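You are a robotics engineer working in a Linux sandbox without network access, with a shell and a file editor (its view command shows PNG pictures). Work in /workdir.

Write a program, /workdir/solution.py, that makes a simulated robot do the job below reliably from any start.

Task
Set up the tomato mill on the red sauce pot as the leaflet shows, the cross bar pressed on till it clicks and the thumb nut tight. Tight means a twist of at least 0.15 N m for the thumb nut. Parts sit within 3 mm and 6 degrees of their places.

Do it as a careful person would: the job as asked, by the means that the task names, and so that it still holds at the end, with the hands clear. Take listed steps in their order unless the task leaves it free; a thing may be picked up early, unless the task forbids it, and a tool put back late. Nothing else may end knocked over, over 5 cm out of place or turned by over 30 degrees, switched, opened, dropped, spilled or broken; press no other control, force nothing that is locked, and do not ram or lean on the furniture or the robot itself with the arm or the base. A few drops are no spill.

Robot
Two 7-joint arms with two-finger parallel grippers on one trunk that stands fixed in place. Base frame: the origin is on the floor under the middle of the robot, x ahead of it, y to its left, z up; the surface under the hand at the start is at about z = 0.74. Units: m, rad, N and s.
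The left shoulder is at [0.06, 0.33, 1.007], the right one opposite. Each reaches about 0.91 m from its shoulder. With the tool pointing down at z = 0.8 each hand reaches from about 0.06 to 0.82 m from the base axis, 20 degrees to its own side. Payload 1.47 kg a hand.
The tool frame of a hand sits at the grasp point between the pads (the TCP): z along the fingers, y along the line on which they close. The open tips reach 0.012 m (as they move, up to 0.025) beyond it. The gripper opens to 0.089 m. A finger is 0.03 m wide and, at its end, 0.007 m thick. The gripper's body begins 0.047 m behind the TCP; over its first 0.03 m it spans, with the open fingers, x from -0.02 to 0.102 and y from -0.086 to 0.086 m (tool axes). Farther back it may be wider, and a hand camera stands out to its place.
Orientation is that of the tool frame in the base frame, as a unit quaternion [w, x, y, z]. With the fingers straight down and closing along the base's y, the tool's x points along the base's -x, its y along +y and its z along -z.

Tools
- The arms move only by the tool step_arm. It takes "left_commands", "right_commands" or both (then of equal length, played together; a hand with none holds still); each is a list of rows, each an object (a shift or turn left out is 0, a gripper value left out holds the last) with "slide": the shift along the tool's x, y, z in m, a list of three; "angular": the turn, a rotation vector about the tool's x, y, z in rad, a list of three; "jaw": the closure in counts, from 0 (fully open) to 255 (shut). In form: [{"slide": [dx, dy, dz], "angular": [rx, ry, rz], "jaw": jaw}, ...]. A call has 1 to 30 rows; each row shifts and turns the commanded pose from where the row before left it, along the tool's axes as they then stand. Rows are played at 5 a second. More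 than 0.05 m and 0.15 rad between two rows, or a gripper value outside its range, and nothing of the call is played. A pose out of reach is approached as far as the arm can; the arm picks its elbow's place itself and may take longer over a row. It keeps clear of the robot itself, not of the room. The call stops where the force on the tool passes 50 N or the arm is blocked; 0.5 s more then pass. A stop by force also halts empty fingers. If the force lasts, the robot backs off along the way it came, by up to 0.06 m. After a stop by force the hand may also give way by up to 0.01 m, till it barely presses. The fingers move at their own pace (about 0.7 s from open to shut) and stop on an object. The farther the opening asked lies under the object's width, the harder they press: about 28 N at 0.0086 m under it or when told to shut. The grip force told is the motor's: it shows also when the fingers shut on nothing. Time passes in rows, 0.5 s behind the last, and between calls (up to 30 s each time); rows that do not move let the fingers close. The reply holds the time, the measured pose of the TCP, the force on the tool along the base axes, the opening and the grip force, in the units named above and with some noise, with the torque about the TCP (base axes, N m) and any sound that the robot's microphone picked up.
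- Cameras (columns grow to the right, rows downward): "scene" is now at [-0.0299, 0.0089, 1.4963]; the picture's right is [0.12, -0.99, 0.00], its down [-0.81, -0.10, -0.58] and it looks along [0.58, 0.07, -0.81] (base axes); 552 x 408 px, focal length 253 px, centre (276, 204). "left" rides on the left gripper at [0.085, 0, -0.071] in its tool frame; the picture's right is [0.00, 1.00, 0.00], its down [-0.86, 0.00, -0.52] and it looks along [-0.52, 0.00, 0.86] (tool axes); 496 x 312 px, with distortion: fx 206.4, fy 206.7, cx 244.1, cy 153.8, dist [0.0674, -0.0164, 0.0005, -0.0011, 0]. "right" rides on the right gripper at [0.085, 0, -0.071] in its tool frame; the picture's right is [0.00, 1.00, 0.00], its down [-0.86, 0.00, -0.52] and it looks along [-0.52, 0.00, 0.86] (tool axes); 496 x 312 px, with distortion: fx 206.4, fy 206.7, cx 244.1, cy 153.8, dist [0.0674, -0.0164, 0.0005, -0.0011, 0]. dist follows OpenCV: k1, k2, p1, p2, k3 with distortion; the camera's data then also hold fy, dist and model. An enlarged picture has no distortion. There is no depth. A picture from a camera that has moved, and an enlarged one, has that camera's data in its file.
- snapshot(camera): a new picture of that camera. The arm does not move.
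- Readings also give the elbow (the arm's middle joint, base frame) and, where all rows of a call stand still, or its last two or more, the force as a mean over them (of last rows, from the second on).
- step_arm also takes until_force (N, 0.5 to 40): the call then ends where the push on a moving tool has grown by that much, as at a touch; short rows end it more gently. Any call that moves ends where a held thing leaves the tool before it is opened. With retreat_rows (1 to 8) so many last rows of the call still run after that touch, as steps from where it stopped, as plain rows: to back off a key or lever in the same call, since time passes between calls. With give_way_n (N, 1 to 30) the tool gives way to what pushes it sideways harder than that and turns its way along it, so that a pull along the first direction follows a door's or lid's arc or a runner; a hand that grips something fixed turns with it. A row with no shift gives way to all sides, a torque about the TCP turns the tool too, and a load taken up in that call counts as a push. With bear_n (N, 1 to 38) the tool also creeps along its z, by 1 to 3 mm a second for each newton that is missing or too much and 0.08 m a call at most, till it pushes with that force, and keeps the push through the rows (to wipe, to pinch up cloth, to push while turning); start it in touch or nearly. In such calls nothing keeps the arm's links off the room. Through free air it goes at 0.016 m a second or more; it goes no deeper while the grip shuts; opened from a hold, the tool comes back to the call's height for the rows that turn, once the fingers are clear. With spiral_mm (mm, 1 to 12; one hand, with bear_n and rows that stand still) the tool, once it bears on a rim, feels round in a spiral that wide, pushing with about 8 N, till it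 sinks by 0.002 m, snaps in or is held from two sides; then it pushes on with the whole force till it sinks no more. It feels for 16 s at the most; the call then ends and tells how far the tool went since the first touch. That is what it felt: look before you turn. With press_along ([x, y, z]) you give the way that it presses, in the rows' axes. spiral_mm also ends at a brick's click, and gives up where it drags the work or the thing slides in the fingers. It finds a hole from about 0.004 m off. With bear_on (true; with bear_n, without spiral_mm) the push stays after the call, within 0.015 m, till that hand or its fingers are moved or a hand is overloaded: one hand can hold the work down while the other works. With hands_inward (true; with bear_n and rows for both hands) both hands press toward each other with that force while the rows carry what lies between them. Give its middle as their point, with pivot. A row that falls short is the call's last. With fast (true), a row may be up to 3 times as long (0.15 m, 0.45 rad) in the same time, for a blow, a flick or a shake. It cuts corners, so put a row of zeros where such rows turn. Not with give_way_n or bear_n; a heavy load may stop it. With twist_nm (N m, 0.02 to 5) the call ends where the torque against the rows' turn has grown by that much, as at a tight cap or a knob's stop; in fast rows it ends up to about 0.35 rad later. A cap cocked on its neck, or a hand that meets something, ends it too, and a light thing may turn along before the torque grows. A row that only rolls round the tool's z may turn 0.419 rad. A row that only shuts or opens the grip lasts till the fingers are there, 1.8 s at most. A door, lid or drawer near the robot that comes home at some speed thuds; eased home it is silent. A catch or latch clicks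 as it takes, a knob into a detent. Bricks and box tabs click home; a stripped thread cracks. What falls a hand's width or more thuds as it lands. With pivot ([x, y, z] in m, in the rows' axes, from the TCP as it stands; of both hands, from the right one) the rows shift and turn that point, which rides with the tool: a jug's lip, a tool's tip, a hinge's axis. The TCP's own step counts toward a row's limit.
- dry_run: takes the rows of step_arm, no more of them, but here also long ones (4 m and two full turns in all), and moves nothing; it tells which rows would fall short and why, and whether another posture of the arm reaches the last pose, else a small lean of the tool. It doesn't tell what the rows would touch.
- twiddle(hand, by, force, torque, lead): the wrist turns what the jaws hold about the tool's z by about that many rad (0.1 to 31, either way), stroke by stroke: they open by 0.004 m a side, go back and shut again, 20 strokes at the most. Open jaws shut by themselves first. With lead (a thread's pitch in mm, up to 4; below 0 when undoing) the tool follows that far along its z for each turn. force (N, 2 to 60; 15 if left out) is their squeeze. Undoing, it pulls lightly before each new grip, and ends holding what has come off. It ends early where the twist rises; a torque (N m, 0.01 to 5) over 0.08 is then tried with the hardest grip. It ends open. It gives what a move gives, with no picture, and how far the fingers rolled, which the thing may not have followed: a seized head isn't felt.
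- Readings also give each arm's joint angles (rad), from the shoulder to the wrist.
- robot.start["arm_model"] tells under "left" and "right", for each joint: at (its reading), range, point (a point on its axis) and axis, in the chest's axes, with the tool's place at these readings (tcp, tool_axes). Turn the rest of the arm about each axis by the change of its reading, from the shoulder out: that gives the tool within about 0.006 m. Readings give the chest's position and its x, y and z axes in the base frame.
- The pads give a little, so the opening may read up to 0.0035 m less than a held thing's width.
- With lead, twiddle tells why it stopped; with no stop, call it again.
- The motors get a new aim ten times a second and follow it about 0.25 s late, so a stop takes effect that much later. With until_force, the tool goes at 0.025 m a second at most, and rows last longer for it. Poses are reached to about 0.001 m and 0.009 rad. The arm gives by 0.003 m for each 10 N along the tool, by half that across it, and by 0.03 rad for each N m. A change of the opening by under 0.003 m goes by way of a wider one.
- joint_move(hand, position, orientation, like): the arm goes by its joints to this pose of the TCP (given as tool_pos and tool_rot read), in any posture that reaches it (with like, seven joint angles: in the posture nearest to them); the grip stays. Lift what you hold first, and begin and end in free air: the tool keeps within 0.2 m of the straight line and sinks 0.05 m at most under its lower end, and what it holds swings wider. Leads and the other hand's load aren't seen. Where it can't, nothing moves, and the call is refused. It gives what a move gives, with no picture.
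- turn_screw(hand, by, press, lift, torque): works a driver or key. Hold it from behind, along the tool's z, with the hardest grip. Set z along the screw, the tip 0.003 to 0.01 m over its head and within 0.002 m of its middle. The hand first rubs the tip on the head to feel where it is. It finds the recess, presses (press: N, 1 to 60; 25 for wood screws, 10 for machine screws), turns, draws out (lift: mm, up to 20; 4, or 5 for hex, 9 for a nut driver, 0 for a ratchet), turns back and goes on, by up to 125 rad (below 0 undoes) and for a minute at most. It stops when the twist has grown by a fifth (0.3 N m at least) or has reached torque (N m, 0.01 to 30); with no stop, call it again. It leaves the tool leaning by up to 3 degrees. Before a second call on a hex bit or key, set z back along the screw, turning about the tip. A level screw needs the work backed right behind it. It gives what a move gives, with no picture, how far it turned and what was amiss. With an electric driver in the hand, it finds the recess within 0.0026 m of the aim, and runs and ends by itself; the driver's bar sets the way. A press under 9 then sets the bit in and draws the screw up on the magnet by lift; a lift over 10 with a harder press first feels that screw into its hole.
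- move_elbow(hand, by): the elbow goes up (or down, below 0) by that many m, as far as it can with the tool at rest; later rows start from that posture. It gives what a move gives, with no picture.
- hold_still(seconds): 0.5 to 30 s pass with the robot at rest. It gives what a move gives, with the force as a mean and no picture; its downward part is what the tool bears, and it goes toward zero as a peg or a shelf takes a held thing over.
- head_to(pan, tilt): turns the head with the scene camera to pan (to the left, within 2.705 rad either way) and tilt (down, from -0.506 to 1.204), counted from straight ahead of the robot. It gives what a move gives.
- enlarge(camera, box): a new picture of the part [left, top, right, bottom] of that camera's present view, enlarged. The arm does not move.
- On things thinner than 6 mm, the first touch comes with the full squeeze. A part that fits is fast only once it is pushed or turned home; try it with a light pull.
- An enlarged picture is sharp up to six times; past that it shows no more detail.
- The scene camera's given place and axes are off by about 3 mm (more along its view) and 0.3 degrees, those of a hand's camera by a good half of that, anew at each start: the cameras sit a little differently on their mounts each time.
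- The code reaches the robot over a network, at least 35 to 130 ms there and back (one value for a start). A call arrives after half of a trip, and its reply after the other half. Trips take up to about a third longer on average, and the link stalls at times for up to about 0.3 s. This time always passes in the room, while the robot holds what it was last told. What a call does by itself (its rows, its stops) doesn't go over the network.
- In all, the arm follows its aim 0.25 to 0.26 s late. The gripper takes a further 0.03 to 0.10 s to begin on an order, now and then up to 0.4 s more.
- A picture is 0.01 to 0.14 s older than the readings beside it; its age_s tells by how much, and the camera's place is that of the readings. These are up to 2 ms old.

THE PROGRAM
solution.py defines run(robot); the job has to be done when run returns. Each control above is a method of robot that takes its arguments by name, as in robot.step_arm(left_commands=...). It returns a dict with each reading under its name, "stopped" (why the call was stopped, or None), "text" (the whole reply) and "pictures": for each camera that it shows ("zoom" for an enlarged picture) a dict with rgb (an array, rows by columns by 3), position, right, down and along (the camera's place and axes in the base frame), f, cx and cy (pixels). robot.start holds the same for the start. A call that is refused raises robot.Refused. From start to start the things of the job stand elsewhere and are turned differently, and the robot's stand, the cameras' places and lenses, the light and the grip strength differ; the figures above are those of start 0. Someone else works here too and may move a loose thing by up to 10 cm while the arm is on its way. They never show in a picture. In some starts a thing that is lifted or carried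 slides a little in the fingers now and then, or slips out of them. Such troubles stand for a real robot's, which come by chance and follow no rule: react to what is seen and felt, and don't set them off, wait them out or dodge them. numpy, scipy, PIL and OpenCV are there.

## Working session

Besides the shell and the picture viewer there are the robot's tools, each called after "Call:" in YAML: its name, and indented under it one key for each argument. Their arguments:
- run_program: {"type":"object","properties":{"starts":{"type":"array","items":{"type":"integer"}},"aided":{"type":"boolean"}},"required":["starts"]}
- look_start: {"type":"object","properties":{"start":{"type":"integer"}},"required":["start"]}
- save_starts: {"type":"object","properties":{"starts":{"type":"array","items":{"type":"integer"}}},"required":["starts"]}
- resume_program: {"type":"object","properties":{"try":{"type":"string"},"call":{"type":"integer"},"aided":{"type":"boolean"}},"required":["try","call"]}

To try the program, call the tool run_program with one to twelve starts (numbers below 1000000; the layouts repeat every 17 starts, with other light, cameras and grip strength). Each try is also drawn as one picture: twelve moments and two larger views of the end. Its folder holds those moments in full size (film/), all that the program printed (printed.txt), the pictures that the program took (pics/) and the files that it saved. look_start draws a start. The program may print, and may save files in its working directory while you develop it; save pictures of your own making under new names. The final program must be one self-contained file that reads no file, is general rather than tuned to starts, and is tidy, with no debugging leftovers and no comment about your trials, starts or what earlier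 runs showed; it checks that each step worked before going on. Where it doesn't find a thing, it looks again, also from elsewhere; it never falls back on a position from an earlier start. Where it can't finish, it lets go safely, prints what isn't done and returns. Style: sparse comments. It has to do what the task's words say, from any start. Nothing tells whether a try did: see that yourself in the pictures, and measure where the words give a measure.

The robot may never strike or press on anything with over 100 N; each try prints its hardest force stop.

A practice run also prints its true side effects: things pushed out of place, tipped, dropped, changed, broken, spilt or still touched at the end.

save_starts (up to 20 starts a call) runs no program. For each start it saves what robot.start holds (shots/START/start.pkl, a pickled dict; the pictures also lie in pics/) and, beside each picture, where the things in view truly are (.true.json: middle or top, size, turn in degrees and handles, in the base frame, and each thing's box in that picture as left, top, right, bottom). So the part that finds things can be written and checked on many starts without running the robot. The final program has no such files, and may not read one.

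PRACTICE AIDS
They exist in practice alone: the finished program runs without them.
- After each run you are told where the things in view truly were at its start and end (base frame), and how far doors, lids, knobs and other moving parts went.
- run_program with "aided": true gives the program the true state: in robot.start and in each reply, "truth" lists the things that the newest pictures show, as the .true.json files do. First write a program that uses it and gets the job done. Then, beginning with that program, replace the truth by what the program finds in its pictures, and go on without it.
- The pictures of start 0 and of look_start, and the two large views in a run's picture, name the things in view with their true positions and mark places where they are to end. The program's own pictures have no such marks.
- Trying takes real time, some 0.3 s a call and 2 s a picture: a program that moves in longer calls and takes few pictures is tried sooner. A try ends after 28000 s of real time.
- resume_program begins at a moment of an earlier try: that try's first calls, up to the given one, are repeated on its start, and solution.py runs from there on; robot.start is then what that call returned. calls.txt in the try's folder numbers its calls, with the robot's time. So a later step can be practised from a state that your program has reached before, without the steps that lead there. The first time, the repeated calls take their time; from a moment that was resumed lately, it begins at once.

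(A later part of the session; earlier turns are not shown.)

```bash
cd /workdir; cat src/30_vision.py src/40_survey.py
```

```text
# ---------------------------------------------------------------- matching shapes to pictures

def hidden(points, faces):
    """Which points lie behind one of the triangles; both are in camera axes."""
    faces = faces[faces[..., 2].min(1) > 0.01]
    u, corners = points[:, :2] / points[:, 2:], faces[..., :2] / faces[..., 2:]
    low, high = corners.min(1), corners.max(1)
    i, j = np.nonzero((u[:, :1] > low[:, 0]) & (u[:, :1] < high[:, 0]) & (u[:, 1:] > low[:, 1]) & (u[:, 1:] < high[:, 1]))
    d = corners[j] - u[i, None]
    share = d[:, [1, 2, 0], 0] * d[:, [2, 0, 1], 1] - d[:, [1, 2, 0], 1] * d[:, [2, 0, 1], 0]
    share /= share.sum(1, keepdims=True) + 1e-18
    covers = (share > -1e-6).all(1) & ((share / faces[j, :, 2]).sum(1) * (points[i, 2] - 0.8 * MM) > 1)
    return np.bincount(i[covers], minlength=len(points)) > 0


class View:
    """An undistorted picture with its camera. mount is the camera's correction, shared by all its pictures."""

    def __init__(self, picture, mount=np.zeros(6), fingers=np.zeros((0, 3, 3))):
        self.rgb, self.mount, self.fingers = picture["rgb"], mount, fingers
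        self.f, self.middle = picture["f"], np.array([picture["cx"], picture["cy"]])
        self.size = np.array(self.rgb.shape[1::-1])
        axes = np.array([picture[key] for key in ("right", "down", "along")]).T
        self.nominal = frame(picture["position"], Rotation.from_matrix(axes).as_matrix())
        lab = cv2.cvtColor(self.rgb.astype(np.float32) / 255, cv2.COLOR_RGB2Lab) * np.float32([1, 1.5, 1.5])
        gy, gx = np.gradient(cv2.GaussianBlur(lab, (0, 0), 0.8), axis=(0, 1))
        self.tensor = np.stack([(gx * gx).sum(2), (gx * gy).sum(2), (gy * gy).sum(2)], -1)
        self.grain = max(4 * np.median(self.tensor[..., 0] + self.tensor[..., 2]), 0.6)
        self.maps = {}

    @property
    def pose(self):
        return self.nominal @ frame(self.mount[:3], rot(self.mount[3:]))

    def pixels(self, local):
        return self.f * local[..., :2] / np.maximum(local[..., 2:], MM) + self.middle

    def project(self, points):
        return self.pixels(place(inv(self.pose), points))

    def on_level(self, pixels, z):
        pose = self.pose
        rays = np.c_[(pixels - self.middle) / self.f, np.ones(len(pixels))] @ pose[:3, :3].T
        return pose[:3, 3] + rays * (z - pose[2, 3]) / rays[:, 2:]

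    def edges(self, shape, T, others=(), cell=4):
        """The visible edge points of a shape at T (in its own frame), and the direction across each in the picture."""
        to_camera = inv(self.pose)
        M = to_camera @ T
        points, across = shape.outline(inv(M)[:3, 3])
        local = place(M, points)
        u = self.pixels(local)
        keep = np.flatnonzero((local[:, 2] > 0.02) & (u > 3).all(1) & (u < self.size - 4).all(1))
        faces = [place(M, shape.faces), place(to_camera, self.fingers)]
        faces += [place(to_camera @ pose, other.faces) for other, pose in others]
        keep = keep[~hidden(local[keep], np.concatenate(faces))]
        keep = keep[np.unique((u[keep] // cell) @ [1, 4096], return_index=True)[1]]
        return points[keep], unit(across[keep] @ M[:2, :3].T)

    def peaks(self, u, across, reach):
        """Offsets and strengths (0 to 1) of the edges that cross each point's normal within reach pixels."""
        steps = np.arange(-np.ceil(reach) - 1, np.ceil(reach) + 1.1, 0.5)
        along = across[:, ::-1] * [1, -1]
        grid = u[:, None, None] + steps[:, None, None] * across[:, None, None] + [[-1.5], [0], [1.5]] * along[:, None, None]
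        samples = cv2.remap(self.tensor, grid.reshape(len(u), -1, 2).astype(np.float32), None, cv2.INTER_LINEAR)
        xx, xy, yy = np.moveaxis(samples.reshape(len(u), -1, 3, 3).mean(2), 2, 0)
        nx, ny = across[:, :1], across[:, 1:]
        energy = xx * nx * nx + 2 * xy * nx * ny + yy * ny * ny
        g = np.sqrt(np.maximum(energy - 4 * (xx + yy - energy), 0))
        a, b, c = g[:, :-2], g[:, 1:-1], g[:, 2:]
        peak = (b > a) & (b >= c)
        return steps[1:-1] + peak * 0.25 * (a - c) / np.minimum(a - 2 * b + c, -1e-6), peak * b * b / (b * b + self.grain)

    def edge_maps(self, spread):
        """For eight directions, how strong an edge of that direction lies within spread pixels."""
        if spread not in self.maps:
            xx, xy, yy = np.moveaxis(self.tensor, 2, 0)
            energy, angle = np.hypot(xx - yy, 2 * xy), np.arctan2(2 * xy, xx - yy)
            disk = cv2.getStructuringElement(cv2.MORPH_ELLIPSE, (2 * spread + 1,) * 2)
            strength = energy / (energy + 3 * self.grain)
            maps = [cv2.dilate(strength * np.maximum(np.cos(angle - np.float32(a)), 0) ** 2, disk) for a in around(8)]
            self.maps[spread] = np.stack([cv2.blur(m, (spread | 1,) * 2) for m in maps])
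        return self.maps[spread]

    def sweep(self, shape, T, shifts, spread, others=()):
        """How well the shape's edges are matched at each shift from T."""
        points, across = self.edges(shape, T, others, 2 * spread)
        if len(points) < 8:
            return np.zeros(len(shifts))
        every = slice(None, None, len(points) // 150 + 1)
        pose = self.pose
        u = self.pixels(place(inv(pose) @ T, points[every]) + (shifts @ pose[:3, :3])[:, None])
        u = np.clip(u + 0.5, 0, self.size - 1).astype(int)
        direction = np.round(bearing(across[every].T) * 8 / np.pi).astype(int) % 8
        return self.edge_maps(spread)[direction, u[..., 1], u[..., 0]].mean(1)


def agreement(views, shape, T, others=()):
    """For each view, the share of the shape's edges that the picture bears out."""
    shares = []
    for view in views:
        points, across = view.edges(shape, T, others)
        if len(points) < 8:
            shares.append(0.0)
            continue
        local = place(inv(view.pose) @ T, points)
        slack = np.hypot(0.8, 0.35 * MM * view.f / local[:, 2:])
        offsets, strengths = view.peaks(view.pixels(local), across, 2 * slack.max())
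        shares.append((strengths * np.exp(-0.5 * (offsets / slack) ** 2)).max(1).mean())
    return np.array(shares)


def fit(views, shape, start, doubt, others=(), prior=None, axes=np.eye(3), calibrate=False, reaches=(3, 1.5, 0.8)):
    """Pulls the shape's edges onto those in the views.

    doubt is how far the pose may be from prior: three shifts and three turns, along the given axes.
    With calibrate, the mount of the views' camera is fitted too.
    """
    T, prior, mount = start, start if prior is None else prior, views[0].mount
    stiffness = np.zeros((12, 12))
    stiffness[:6, :6] = np.kron(np.eye(2), axes) @ np.diag(np.array(doubt) ** -2.0) @ np.kron(np.eye(2), axes.T)
    stiffness[6:, 6:] = np.diag(np.repeat([1.5 * MM, 0.005], 3) ** -2.0)
    for reach in reaches:
        found = []
        for view in views:
            points, across = view.edges(shape, T, others)
            if len(points):
                local = place(inv(view.pose) @ T, points)
                pixel = np.median(local[:, 2]) / view.f
                window, u = max(2, reach * MM / pixel), view.pixels(local)
                offsets, strengths = view.peaks(u, across, window)
                found.append((view, points, across, (u * across).sum(1)[:, None] + offsets, strengths, window, pixel))
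        for narrowing in (0.7, 0.55, 0.45, 0.35, 0.3):
            centre = place(T, shape.centre)
            H = stiffness.copy()
            g = stiffness @ np.r_[place(prior, shape.centre) - centre, rotvec(prior @ inv(T)), -mount]
            for view, points, across, targets, strengths, window, pixel in found:
                pose, world = view.pose, place(T, points)
                local = place(inv(pose), world)
                misses = targets - (view.pixels(local) * across).sum(1)[:, None]
                weights = strengths / (1 + (misses / (window * narrowing)) ** 2) ** 2
                best = np.arange(len(points)), weights.argmax(1)
                slope = np.c_[across, -(across * local[:, :2]).sum(1) / local[:, 2]] * view.f / local[:, 2:]
                pull = slope @ pose[:3, :3].T
                J = np.c_[pull, np.cross(world - centre, pull), -slope * calibrate, np.cross(slope, local) * calibrate]
                w = weights[best] / (2 ** 2 + (0.6 * MM / pixel) ** 2)
                H += (J.T * w) @ J
                g += (J.T * w) @ misses[best]
            step = np.linalg.solve(H, g)
            T = frame(centre + step[:3], rot(step[3:6])) @ shifted(T, -centre)
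            if calibrate:
                mount += step[6:]
    return T


# ---------------------------------------------------------------- finding the things on the table

def stitch(whole, tiles):
    """Joins enlarged tiles into one picture, all at the exposure of the whole view."""
    f = tiles[0]["f"]
    sizes = np.array([tile["rgb"].shape[1::-1] for tile in tiles])
    middles = np.array([[tile["cx"], tile["cy"]] for tile in tiles])
    middle = middles.max(0)
    size = tuple(int(n) for n in (sizes + middle - middles).max(0))

    def warped(image, picture):
        scale = f / picture["f"]
        return cv2.warpAffine(image.astype(np.float32), np.c_[scale * np.eye(2), middle - scale * np.array(
            [picture["cx"], picture["cy"]])], size)

    reference = warped(whole["rgb"], whole)
    total, weights = 0.01 * reference, 0.01
    for tile in tiles:
        inside = np.pad(np.ones(np.subtract(tile["rgb"].shape[:2], 4), np.uint8), 2)
        image, weight = warped(tile["rgb"], tile), warped(cv2.distanceTransform(inside, cv2.DIST_L1, 3), tile)
        gain = np.median(reference[weight > 5] / (image[weight > 5] + 0.5), axis=0)
        total, weights = total + image * gain * weight[..., None], weights + weight[..., None]
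    return dict(whole, rgb=np.clip(total / weights, 0, 255).astype(np.uint8), f=f, cx=middle[0], cy=middle[1])


def resting(name, R, height=TABLE):
    """The pose with these axes in which the part's middle is over the origin and its lowest point at that height."""
    shape = SHAPES[name]
    return frame(-(R @ shape.centre) * [1, 1, 0] + Z * (height - (shape.hull @ R[2]).min()), R)


def tipped(tilt, directions=1):
    return [rot(tilt * DEG * heading(a)) for a in around(directions)]


def postures(name, unusual):
    """The turns in which a part may lie on the table: the usual ones, or those after a fall."""
    if unusual:
        rests, step = {"paddle": (tipped(116, 8), 10), "disc": (tipped(160), 20), "bar": (tipped(90), 3),
                       "crank": (tipped(90, 2) + [rot(155 * DEG * Y)], 8), "nut": (tipped(180), 360)}.get(name, ([], 360))
    elif name in ("spring", "nut"):
        return [np.eye(3)] + [rot(a * Z) @ rot(X * TURN / 4) for a in around(20)]
    else:
        rests = [np.eye(3)] + (tipped(13, 6) if name == "paddle" else [])
        step = dict(pot=6, bowl=3, board=4, disc=360, paddle=24, bar=3, crank=6)[name]
    span = 180 if name == "bar" else 360
    return [rot(a * DEG * Z) @ R for R in rests for a in np.arange(0, span, step)]


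def settled(name, T):
    """How freely a part that lies at T may be shifted and turned by a fit."""
    if name in ("pot", "bowl", "board"):
        return [0.01, 0.01, 0.0002, 0.002, 0.002, 0.2]
    tilt = 0.1 if name == "paddle" or lean(T) > 0.3 else 0.02
    return [0.01, 0.01, 0.003, tilt, tilt, 0.5]


def ramp(values, zero, one):
    return np.clip((values - zero) / (one - zero), 0, 1)


class Overview:
    """A wide view of the table, in which the things are looked for by colour and outline."""

    # A spot on each thing that shows its colour from every side (mm).
    SPOTS = dict(pot=((120, 0, 81), RED), bowl=((165, 0, 70), BLACK), board=((15, 0, 12), BROWN), disc=((0, 0, 3), METAL),
                 paddle=((0, 0, 20), METAL), bar=((20, 0, 8), METAL), crank=((80, 0, 37), RED), nut=((0, 0, 12), BLACK),
                 spring=((0, 0, 16), COILS))

    def __init__(self, view):
        self.view = view
        log = np.log(cv2.GaussianBlur(view.rgb.astype(np.float32), (0, 0), 1) + 4)
        wood = np.array(list(product(np.linspace(0.3, 0.8, 40), np.linspace(-0.45, 0.45, 40), [TABLE])))
        u = view.project(wood)
        log -= np.median(self.read(log, wood[(u > 0).all(1) & (u < view.size).all(1)]), axis=0)
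        self.light, redness, warmth = log.mean(2), log[..., 0] - log[..., 1], log[..., 0] - log[..., 2]
        grey = np.log(view.rgb.astype(np.float32).mean(2) + 50)
        busy = cv2.blur(np.abs(grey - cv2.GaussianBlur(grey, (0, 0), 1.5)), (5, 5))
        busy = cv2.morphologyEx(busy, cv2.MORPH_OPEN, cv2.getStructuringElement(cv2.MORPH_ELLIPSE, (9, 9)))
        self.white = (self.light > 0.05) & (warmth < -0.2)
        self.colours = np.stack([ramp(warmth, -0.07, -0.2) * ramp(self.light, -1.5, -1.1), ramp(redness, 0.35, 0.6),
                                 ramp(self.light, -0.5, -0.95) * ramp(redness, 0.2, 0.1),
                                 ramp(redness, 0.05, 0.15) * ramp(redness, 0.7, 0.5) * ramp(self.light, -0.3, -0.5),
                                 ramp(busy, 0.015, 0.06) * ramp(redness, 0.2, 0.08)], -1)
        self.free = np.ones(self.light.shape, np.uint8)

    def read(self, image, points):
        u = np.clip(self.view.project(points) + 0.5, 0, self.view.size - 1).astype(int)
        return image[u[..., 1], u[..., 0]]

    def claim(self, polygons):
        """Keeps what is seen there from being taken for something else."""
        mask = np.zeros_like(self.free)
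        for corners in np.clip(self.view.project(polygons), -9999, 9999).round().astype(np.int32):
            cv2.fillConvexPoly(mask, cv2.convexHull(corners), 1)
        self.free[cv2.dilate(mask, np.ones((5, 5), np.uint8)) > 0] = 0

    def table(self):
        """The table's front, right and left edge. Beyond each it is darker: there is the floor, or the wall's shadow."""
        def edge(start, way, length, span, least):
            steps = np.arange(0, length, MM)[:, None] * way + start
            profile = np.median(self.read(self.light, steps[:, None] + np.linspace(0, 1, 120)[:, None] * span), axis=1)
            rise = profile[10:] - profile[:-10]
            return steps[rise.argmax() + 5] if rise.max() > least else steps[0]

        return (edge([0.15, -0.4, TABLE], X, 0.2, 0.8 * Y, 0.5)[0], edge([0.32, -0.85, TABLE], Y, 0.45, 0.58 * X, 0.15)[1],
                edge([0.32, 0.85, TABLE], -Y, 0.55, 0.4 * X, 0.3)[1])

    def leaflet(self):
        """The corners of the leaflet, which leans back from its lower edge."""
        mask = cv2.morphologyEx(self.white.astype(np.uint8), cv2.MORPH_OPEN, np.ones((7, 7), np.uint8))
        mask = cv2.morphologyEx(mask, cv2.MORPH_CLOSE, np.ones((9, 9), np.uint8))
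        count, labels, stats, middles = cv2.connectedComponentsWithStats(mask)
        area = stats[:, cv2.CC_STAT_AREA] * (self.view.on_level(middles, TABLE)[:, 0] > 0.75) * (np.arange(count) > 0)
        if area.max() < 3000:
            return None
        points = self.view.on_level(np.argwhere(labels == area.argmax())[:, ::-1], TABLE)
        left, right = (points[(points @ [-1, side, 0]).argmax()] for side in (0.7, -0.7))
        along = unit(left - right)
        left, right, up = left + 0.008 * along, right - 0.008 * along, 0.193 * np.cross(along, Z) + 0.265 * Z
        return np.array([left, right, right + up, left + up]) - 0.006 * X

    def cans(self, table):
        """Columns of points that fill the room of the red-labelled cans at the back."""
        red = cv2.erode((self.colours[..., RED] * self.free > 0.9).astype(np.uint8), np.ones((3, 3), np.uint8))
        points = self.view.on_level(np.argwhere(red)[:, ::-1], TABLE)
        points = np.unique(points[(points[:, 0] > 0.7) & (points[:, 1] > 0.1) & (points[:, 1] < table[2])].round(2), axis=0)
        return points[:, None] + np.arange(0, 0.14, 0.02)[:, None] * Z

    def tint(self, name, T, shifts):
        """How well the colours under the part, shifted from T, are its own."""
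        shape = SHAPES[name]
        groups = [shape.cloud[shape.paints == paint][:24] for paint in range(MIXED)]
        shares = []
        for paint, points in enumerate(groups):
            if len(points):
                spots = place(T, points) + shifts[:, None]
                shares.append(np.where(self.read(self.free, spots), self.read(self.colours[..., paint], spots), 0.35).mean(1))
        return np.mean(shares, axis=0)

    def search(self, name, table, others=(), unusual=False):
        """The likeliest poses of a part, best first, each with its score."""
        shape, view = SHAPES[name], self.view
        spot, paint = np.array(self.SPOTS[name][0]) * MM, self.SPOTS[name][1]
        likely = cv2.dilate((self.colours[..., paint] * self.free > 0.5).astype(np.uint8), np.ones((3, 3), np.uint8))
        stride = 4 if shape.radius > 0.1 else 3
        pixels = np.argwhere(likely[::stride, ::stride])[:, ::-1] * stride
        trials = []
        for R in postures(name, unusual):
            T = resting(name, R)
            shifts = view.on_level(pixels, place(T, spot)[2]) - place(T, spot)
            foot = T[:2, 3] + shifts[:, :2]
            shifts = shifts[(foot > table[:2]).all(1) & (foot < [0.98, table[2] - 0.025]).all(1)]
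            tints = self.tint(name, T, shifts)
            shifts, tints = shifts[tints > 0.45], tints[tints > 0.45]
            cells = (shifts // 0.12) @ [1, 100, 0]
            for cell in np.unique(cells):
                group, tint = shifts[cells == cell], tints[cells == cell]
                trials.append((tint.max(), shifted(T, group.mean(0)), group - group.mean(0), tint))
        scored = []
        for _, T, shifts, tint in sorted(trials, key=lambda trial: -trial[0])[:150 if shape.radius > 0.12 else 400]:
            scores = view.sweep(shape, T, shifts, stride - 1) * tint
            scored.append((scores.max(), shifted(T, shifts[scores.argmax()])))
        found, tried = [], []
        for _, T in sorted(scored, key=lambda entry: -entry[0]):
            middle = place(T, shape.centre)
            if len(tried) < 8 and sum(norm(middle - p) < 0.03 for p in tried) < 4:
                tried.append(middle)
                doubt = np.minimum(settled(name, T), [1, 1, 0.001, 1, 1, 1])
                T = fit([view], shape, T, doubt, reaches=(5, 3, 2))
                share = max(agreement([view], shape, T)[0], agreement([view], shape, T, others)[0] - 0.05)
                found.append((share * self.tint(name, T, np.zeros((1, 3)))[0], T))
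        return sorted(found, key=lambda entry: -entry[0])
```

```bash
cd /workdir; cat dev/lib.py dev/rep.py dev/t_survey.py dev/kin.py dev/base.py
```

```text
import glob,pickle,sys,json,time,os
for _f in sorted(glob.glob('/workdir/src/[1-8]*.py')): exec(compile(open(_f).read(),_f,'exec'))
np.set_printoptions(precision=4,suppress=True,linewidth=160)
def from_truth(t):
    n=t['name'].split()[-1]; y=t['yaw']*DEG; c=np.array(t['centre'],float); c[2]=t['foot_top_z'][0]
    if n=='bowl': y+=TURN/4; c-=0.054*heading(y)
    if n=='crank': c-=0.041*heading(y)
    return frame(c,rot(y*Z))
def tdict(tr): return {t['name'].split()[-1]:t for t in (tr.values() if isinstance(tr,dict) else tr)}
def overlay(v,items,sc=2,others=(),gamma=0.75,crop=False,label=None):
    im=cv2.resize(v.rgb[...,::-1],None,fx=sc,fy=sc,interpolation=cv2.INTER_CUBIC); im=(255*(im/255.)**gamma).astype(np.uint8); us=[]
    for sh,T in items:
        p,a=v.edges(sh,T,others)
        if not len(p): continue
        u=(v.project(place(T,p))+.5)*sc-.5; us.append(u)
        for x in np.round(u).astype(int): cv2.circle(im,tuple(x),0 if sc<1.9 else 1,(0,255,0),-1)
    if crop and us:
        u=np.vstack(us); lo=np.maximum(u.min(0)-25,0).astype(int); hi=(u.max(0)+25).astype(int); im=im[lo[1]:hi[1],lo[0]:hi[0]].copy()
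    if label: cv2.putText(im,label,(3,13),0,0.45,(0,255,255),1)
    return im
def sheet(ims,cols,out='/tmp/a.png'):
    H=max(i.shape[0] for i in ims);W=max(i.shape[1] for i in ims)
    ims=[cv2.copyMakeBorder(i,0,H-i.shape[0]+2,0,W-i.shape[1]+2,0) for i in ims]
    while len(ims)%cols: ims.append(np.zeros_like(ims[0]))
    cv2.imwrite(out,np.vstack([np.hstack(ims[i:i+cols]) for i in range(0,len(ims),cols)]))
def survey_data(k): return pickle.load(open(glob.glob('/workdir/runs/00[89]_start%d/survey.pkl'%(k+17))[0],'rb'))
def tcp(o,h='right'):
    q=o[h+'_tool_rot']; return frame(o[h+'_tool_pos'],Rotation.from_quat([*q[1:],q[0]]).as_matrix())
def show(T): return '%s yaw %.1f lean %.1f'%(np.round(T[:3,3]*1000,1),bearing(T[:,0])/DEG,lean(T)/DEG)
def tune(make,theta,steps,groups,rounds=4):
    """groups: [views,T,doubt,calibrate]"""
    def val(th):
        S=make(**th); return sum(agreement(g[0],S,g[1]).sum() for g in groups)/sum(len(g[0]) for g in groups)
    for r in range(rounds):
        S=make(**theta)
        for g in groups: g[1]=fit(g[0],S,g[1],g[2],calibrate=g[3],reaches=(2,1,.7))
        for k in steps:
            d=np.array([-3,-2,-1,0,1,2,3])*steps[k]*(1 if r<2 else .5); v=[val({**theta,k:theta[k]+x}) for x in d]
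            v=np.convolve(np.pad(v,1,'edge'),[.2,.6,.2],'valid'); theta[k]=round(float(theta[k]+d[np.argmax(v)]),2)
        print(round(val(theta),4),theta,flush=True)
    return make(**theta)
def logged(r): return pickle.load(open('/workdir/runs/'+r+'/log.pkl','rb'))
import re
def rep(path,name,body):
    s=open(path).read()
    m=re.search(r'^( *)(def|class) %s\b'%name,s,re.M); ind=m.group(1)
    e=re.search(r'\n\n+(?=%s)'%('|'.join(' '*k+r'\S' for k in range(0,len(ind)+1,4))+r'|\Z'),s[m.start():])
    open(path,'w').write(s[:m.start()]+body.strip('\n')+s[m.start()+e.start():])
def sub(path,a,b):
    s=open(path).read(); assert s.count(a)==1,(s.count(a),a); open(path,'w').write(s.replace(a,b))
exec(open('/workdir/dev/lib.py').read())
ims=[]
for k in map(int,sys.argv[1:]):
    s=survey_data(k); v=View(stitch(s['full'],s['tiles'])); o=Overview(v); TR=tdict(s['truth']); c=o.leaflet()
    tb=o.table(); out='L%d %s'%(k,np.round(tb,3))
    if c is not None: o.claim(c[None])
    others=[]
    for n in o.SPOTS:
        t=time.time(); F=o.search(n,tb,others); S=SHAPES[n]
        if not F: out+=' | %s NONE'%n; continue
        sc,T=F[0]; m=place(T,S.centre); sec=max([f[0] for f in F if norm(place(f[1],S.centre)-m)>0.04]+[0])
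        e=norm((m-TR[n]['centre'])[:2])*1000 if n in TR else 0
        dy=wrap(bearing(T[:,0])-bearing(from_truth(TR[n])[:,0]),np.pi if n in('pot','bar') else TURN)/DEG if n in('pot','bowl','paddle','bar','crank') else 0
        if n in ('spring',) or e>15: out+=' tint %s'%[(round(float(o.tint(n,f[1],np.zeros((1,3)))[0]),2),int(norm(place(f[1],S.centre)-m)*1000)) for f in F[::3]]+' | %s %.2f/%.2f e%.0f y%.0f t%.0f/%d %.0fs'%(n[:3],sc,sec,e,dy,lean(T)/DEG,TR[n]['tilt'] if n in TR else 0,time.time()-t)
        others.append((S,T))
        if n=='bowl': cn=o.cans(tb); o.claim(np.hstack([cn+d for d in (0.015*Y,-0.015*Y)]))
        if n not in ('board','bar'): o.claim(place(T,S.faces))
    print(out,'',flush=True)
class Kin:
    def __init__(s,start,h):
        m=start['arm_model'][h]; c=np.array(start['chest position'])
        s.at=np.array(m['at']); s.lim=np.array(m['range']); s.pt=np.array(m['point'])+c
        s.ax=np.array(m['axis']); s.ax/=np.linalg.norm(s.ax,axis=1)[:,None]
        s.tcp=np.array(m['tcp'])+c; s.R=Rot.from_matrix(np.array(m['tool_axes']).T).as_matrix()
        s.sh=s.pt[0]; s.sgn=np.sign(s.ax[0,2])
    def fk(s,q):
        R=np.eye(3);t=np.zeros(3);P=[];A=[]
        for i in range(7):
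            P.append(R@s.pt[i]+t);A.append(R@s.ax[i])
            Ri=cv2.Rodrigues(s.ax[i]*(q[i]-s.at[i]))[0]
            t=t+R@(s.pt[i]-Ri@s.pt[i]);R=R@Ri
        return R@s.tcp+t,R@s.R,np.array(P),np.array(A)
    def ik(s,p,R,q3=0.):
        p=np.array(p,float)
        w=p-R[:,2]*0.247-s.sh; az=np.arctan2(w[1],w[0])
        wa=(np.arctan2(R[1,0]-R[0,1]*-1*0,R[0,0])-az+np.pi)%(2*np.pi)-np.pi
        q=np.array([s.sgn*az,0.2,q3,1.6,0,1.2,-s.sgn*wa]); free=[0,1,3,4,5,6]
        for it in range(60):
            pc,Rc,P,A=s.fk(q)
            e=np.r_[p-pc,0.3*cv2.Rodrigues(R@Rc.T)[0].ravel()]
            if np.linalg.norm(e)<1e-4:
                return q if np.all((q>s.lim[:,0]+0.03)&(q<s.lim[:,1]-0.03)) and q[3]>0.45 else None
            J=np.vstack([np.cross(A,pc-P).T,0.3*A.T])[:,free]
            d=np.linalg.solve(J.T@J+1e-4*np.eye(6),J.T@e)
            q[free]+=d*min(1,0.4/np.abs(d).max())
        return None
def tool(psi,tilt=0.):
    return down(psi+np.pi,tilt)
def jm(b,h,p,R,q3=0.):
    k=Kin(b.r.start,h); q=k.ik(p,R,q3)
    if q is None: print('no ik',p); return None
    b.last=o=b.r.joint_move(hand=h,position=[float(x) for x in p],orientation=R2q(R),like=q.tolist())
    pm,Rm=b.pose(h)
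    print(h,'jm err mm',np.round((pm-p)*1000,1),'mrad',np.round(Rot.from_matrix(Rm@R.T).as_rotvec()*1000,1),np.round(o[h+'_joint angles']-q,2),o['stopped'],'t',o['t'])
    return o
import numpy as np, cv2, pickle
from scipy.spatial.transform import Rotation as Rot

def q2R(q): return Rot.from_quat([q[1],q[2],q[3],q[0]]).as_matrix()
def R2q(R):
    q=Rot.from_matrix(R).as_quat(); return [float(q[3]),float(q[0]),float(q[1]),float(q[2])]
def Rz(a): return Rot.from_rotvec([0,0,a]).as_matrix()
def Ry(a): return Rot.from_rotvec([0,a,0]).as_matrix()
def Rx(a): return Rot.from_rotvec([a,0,0]).as_matrix()
DOWN=np.diag([-1.,1.,-1.])
def down(yaw=0.,pitch=0.): return Rz(yaw)@DOWN@Ry(pitch)

class B:
    def __init__(s,robot):
        s.r=robot; s.last=robot.start; s.n=0
    def pose(s,h): return np.array(s.last[h+'_tool_pos']),q2R(s.last[h+'_tool_rot'])
    def rows(s,p0,R0,p1,R1,step=0.04,ang=0.14):
        rv=Rot.from_matrix(R0.T@R1).as_rotvec(); d=np.array(p1)-p0
        n=max(1,int(np.ceil(max(np.linalg.norm(d)/step,np.linalg.norm(rv)/ang))))
        out=[];R=R0
        for i in range(n):
            out.append({'slide':(R.T@d/n).tolist(),'angular':(rv/n).tolist()}); R=R@Rot.from_rotvec(rv/n).as_matrix()
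        return out
    def step(s,h,rows,**k):
        s.last=s.r.step_arm(**{h+'_commands':rows},**k); return s.last
    def go(s,h,p,R=None,jaw=None,step=0.04,**k):
        p0,R0=s.pose(h)
        if R is None: R=R0
        rows=s.rows(p0,R0,p,R,step)
        if jaw is not None: rows[0]['jaw']=jaw
        for i in range(0,len(rows),30):
            o=s.step(h,rows[i:i+30],**k)
            if o['stopped']: print('STOP',o['stopped']); break
        return o
    def save(s,name,o):
        pickle.dump(o,open(name+'.pkl','wb'))
def project(pic,P):
    P=np.atleast_2d(np.array(P,float))-pic['position']
    x=P@pic['right']/(P@pic['along']); y=P@pic['down']/(P@pic['along'])
    if 'dist' in pic:
        k1,k2,p1,p2,k3=pic['dist']; r2=x*x+y*y; g=1+k1*r2+k2*r2*r2+k3*r2**3
        x,y=x*g+2*p1*x*y+p2*(r2+2*x*x), y*g+p1*(r2+2*y*y)+2*p2*x*y
    return np.c_[pic['f']*x+pic['cx'],pic.get('fy',pic['f'])*y+pic['cy']]
def zoom_at(b,cam,P,half):
    pic=b.r.snapshot(camera=cam)['pictures'][cam]
    u=project(pic,P)[0]; d=(np.array(P)-pic['position'])@pic['along']
    H,W=pic['rgb'].shape[:2]
    hh=half*pic['f']/d; hw=hh*W/H
    box=[int(max(0,u[0]-hw)),int(max(0,u[1]-hh)),int(min(W,u[0]+hw)),int(min(H,u[1]+hh))]
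    return b.r.enlarge(camera=cam,box=box)
def cam_at(P,dist,yaw,pitch):
    R=down(yaw,pitch); along=R@np.array([-0.517,0,0.856])
    return np.array(P)-along*dist-R@np.array([0.085,0,-0.071]),R
CAM_T=np.array([0.085,0,-0.071])
def nominal(b,h):
    p,R=b.pose(h); s=dict(rgb=0,f=206.4,fy=206.7,cx=244.1,cy=153.8,dist=[0.0674,-0.0164,0.0005,-0.0011,0])
    a=np.radians(31.13)
    d=dict(s); d.pop('rgb')
    d.update(position=p+R@CAM_T,right=R[:,1],down=R@np.array([-np.cos(a),0,-np.sin(a)]),along=R@np.array([-np.sin(a),0,np.cos(a)]))
    return d
def zoom2(b,h,P,half):
    pic=nominal(b,h)
    u=project(pic,P)[0]; d=(np.array(P)-pic['position'])@pic['along']
    H,W=312,496
    hh=half*pic['f']/d; hw=hh*W/H
    box=[int(max(0,u[0]-hw)),int(max(0,u[1]-hh)),int(min(W,u[0]+hw)),int(min(H,u[1]+hh))]
    return b.r.enlarge(camera=h,box=box)
def path(b,h,p1,yaw0,yaw1,pitch0,pitch1,still=3):
    p0,R0=b.pose(h); p1=np.array(p1,float)
    n=max(1,int(np.ceil(max(np.linalg.norm(p1-p0)/0.045,np.hypot(yaw1-yaw0,pitch1-pitch0)/0.13))))
    rows=[];p,R=p0,R0
    for i in range(1,n+1):
        t=i/n; pn=p0+(p1-p0)*t; Rn=down(yaw0+(yaw1-yaw0)*t,pitch0+(pitch1-pitch0)*t)
        rows+=b.rows(p,R,pn,Rn,0.049,0.149); p,R=pn,Rn
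    rows+=[{}]*still
    for i in range(0,len(rows),30): o=b.step(h,rows[i:i+30])
    pm,Rm=b.pose(h)
    print(h,'err mm',np.round((pm-p1)*1000,1),'mrad',np.round(Rot.from_matrix(Rm@R.T).as_rotvec()*1000,1),o[h+'_joint angles'],o['stopped'],[l for l in o['text'].split('\n') if 'reach' in l])
    return o
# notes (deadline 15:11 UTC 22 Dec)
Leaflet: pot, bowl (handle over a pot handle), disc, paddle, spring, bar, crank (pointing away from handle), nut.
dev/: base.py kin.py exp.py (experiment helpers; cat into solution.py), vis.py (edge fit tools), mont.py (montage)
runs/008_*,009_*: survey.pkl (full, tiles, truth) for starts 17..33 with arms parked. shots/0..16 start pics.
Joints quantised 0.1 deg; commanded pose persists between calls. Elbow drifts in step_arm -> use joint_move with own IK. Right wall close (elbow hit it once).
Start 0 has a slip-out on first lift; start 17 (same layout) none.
Physics (start 17): spiral_mm drags the bowl on the pot (>3 mm!) -> avoid. paddle seats at 0.811 (top 0.931). spring 0.854-0.887, slides on easily.
bar: catches on shaft shoulder (0.906) if >0.65 mm off -> peck search works; pins round-topped, yield to F_xy and Mz -> 'heard: snap' at 4-5 N, seat 0.888-0.896. Grip slips at ~16 N push.
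resume replays are not deterministic. Slides of 3-5 mm happen; bar fell once.
```

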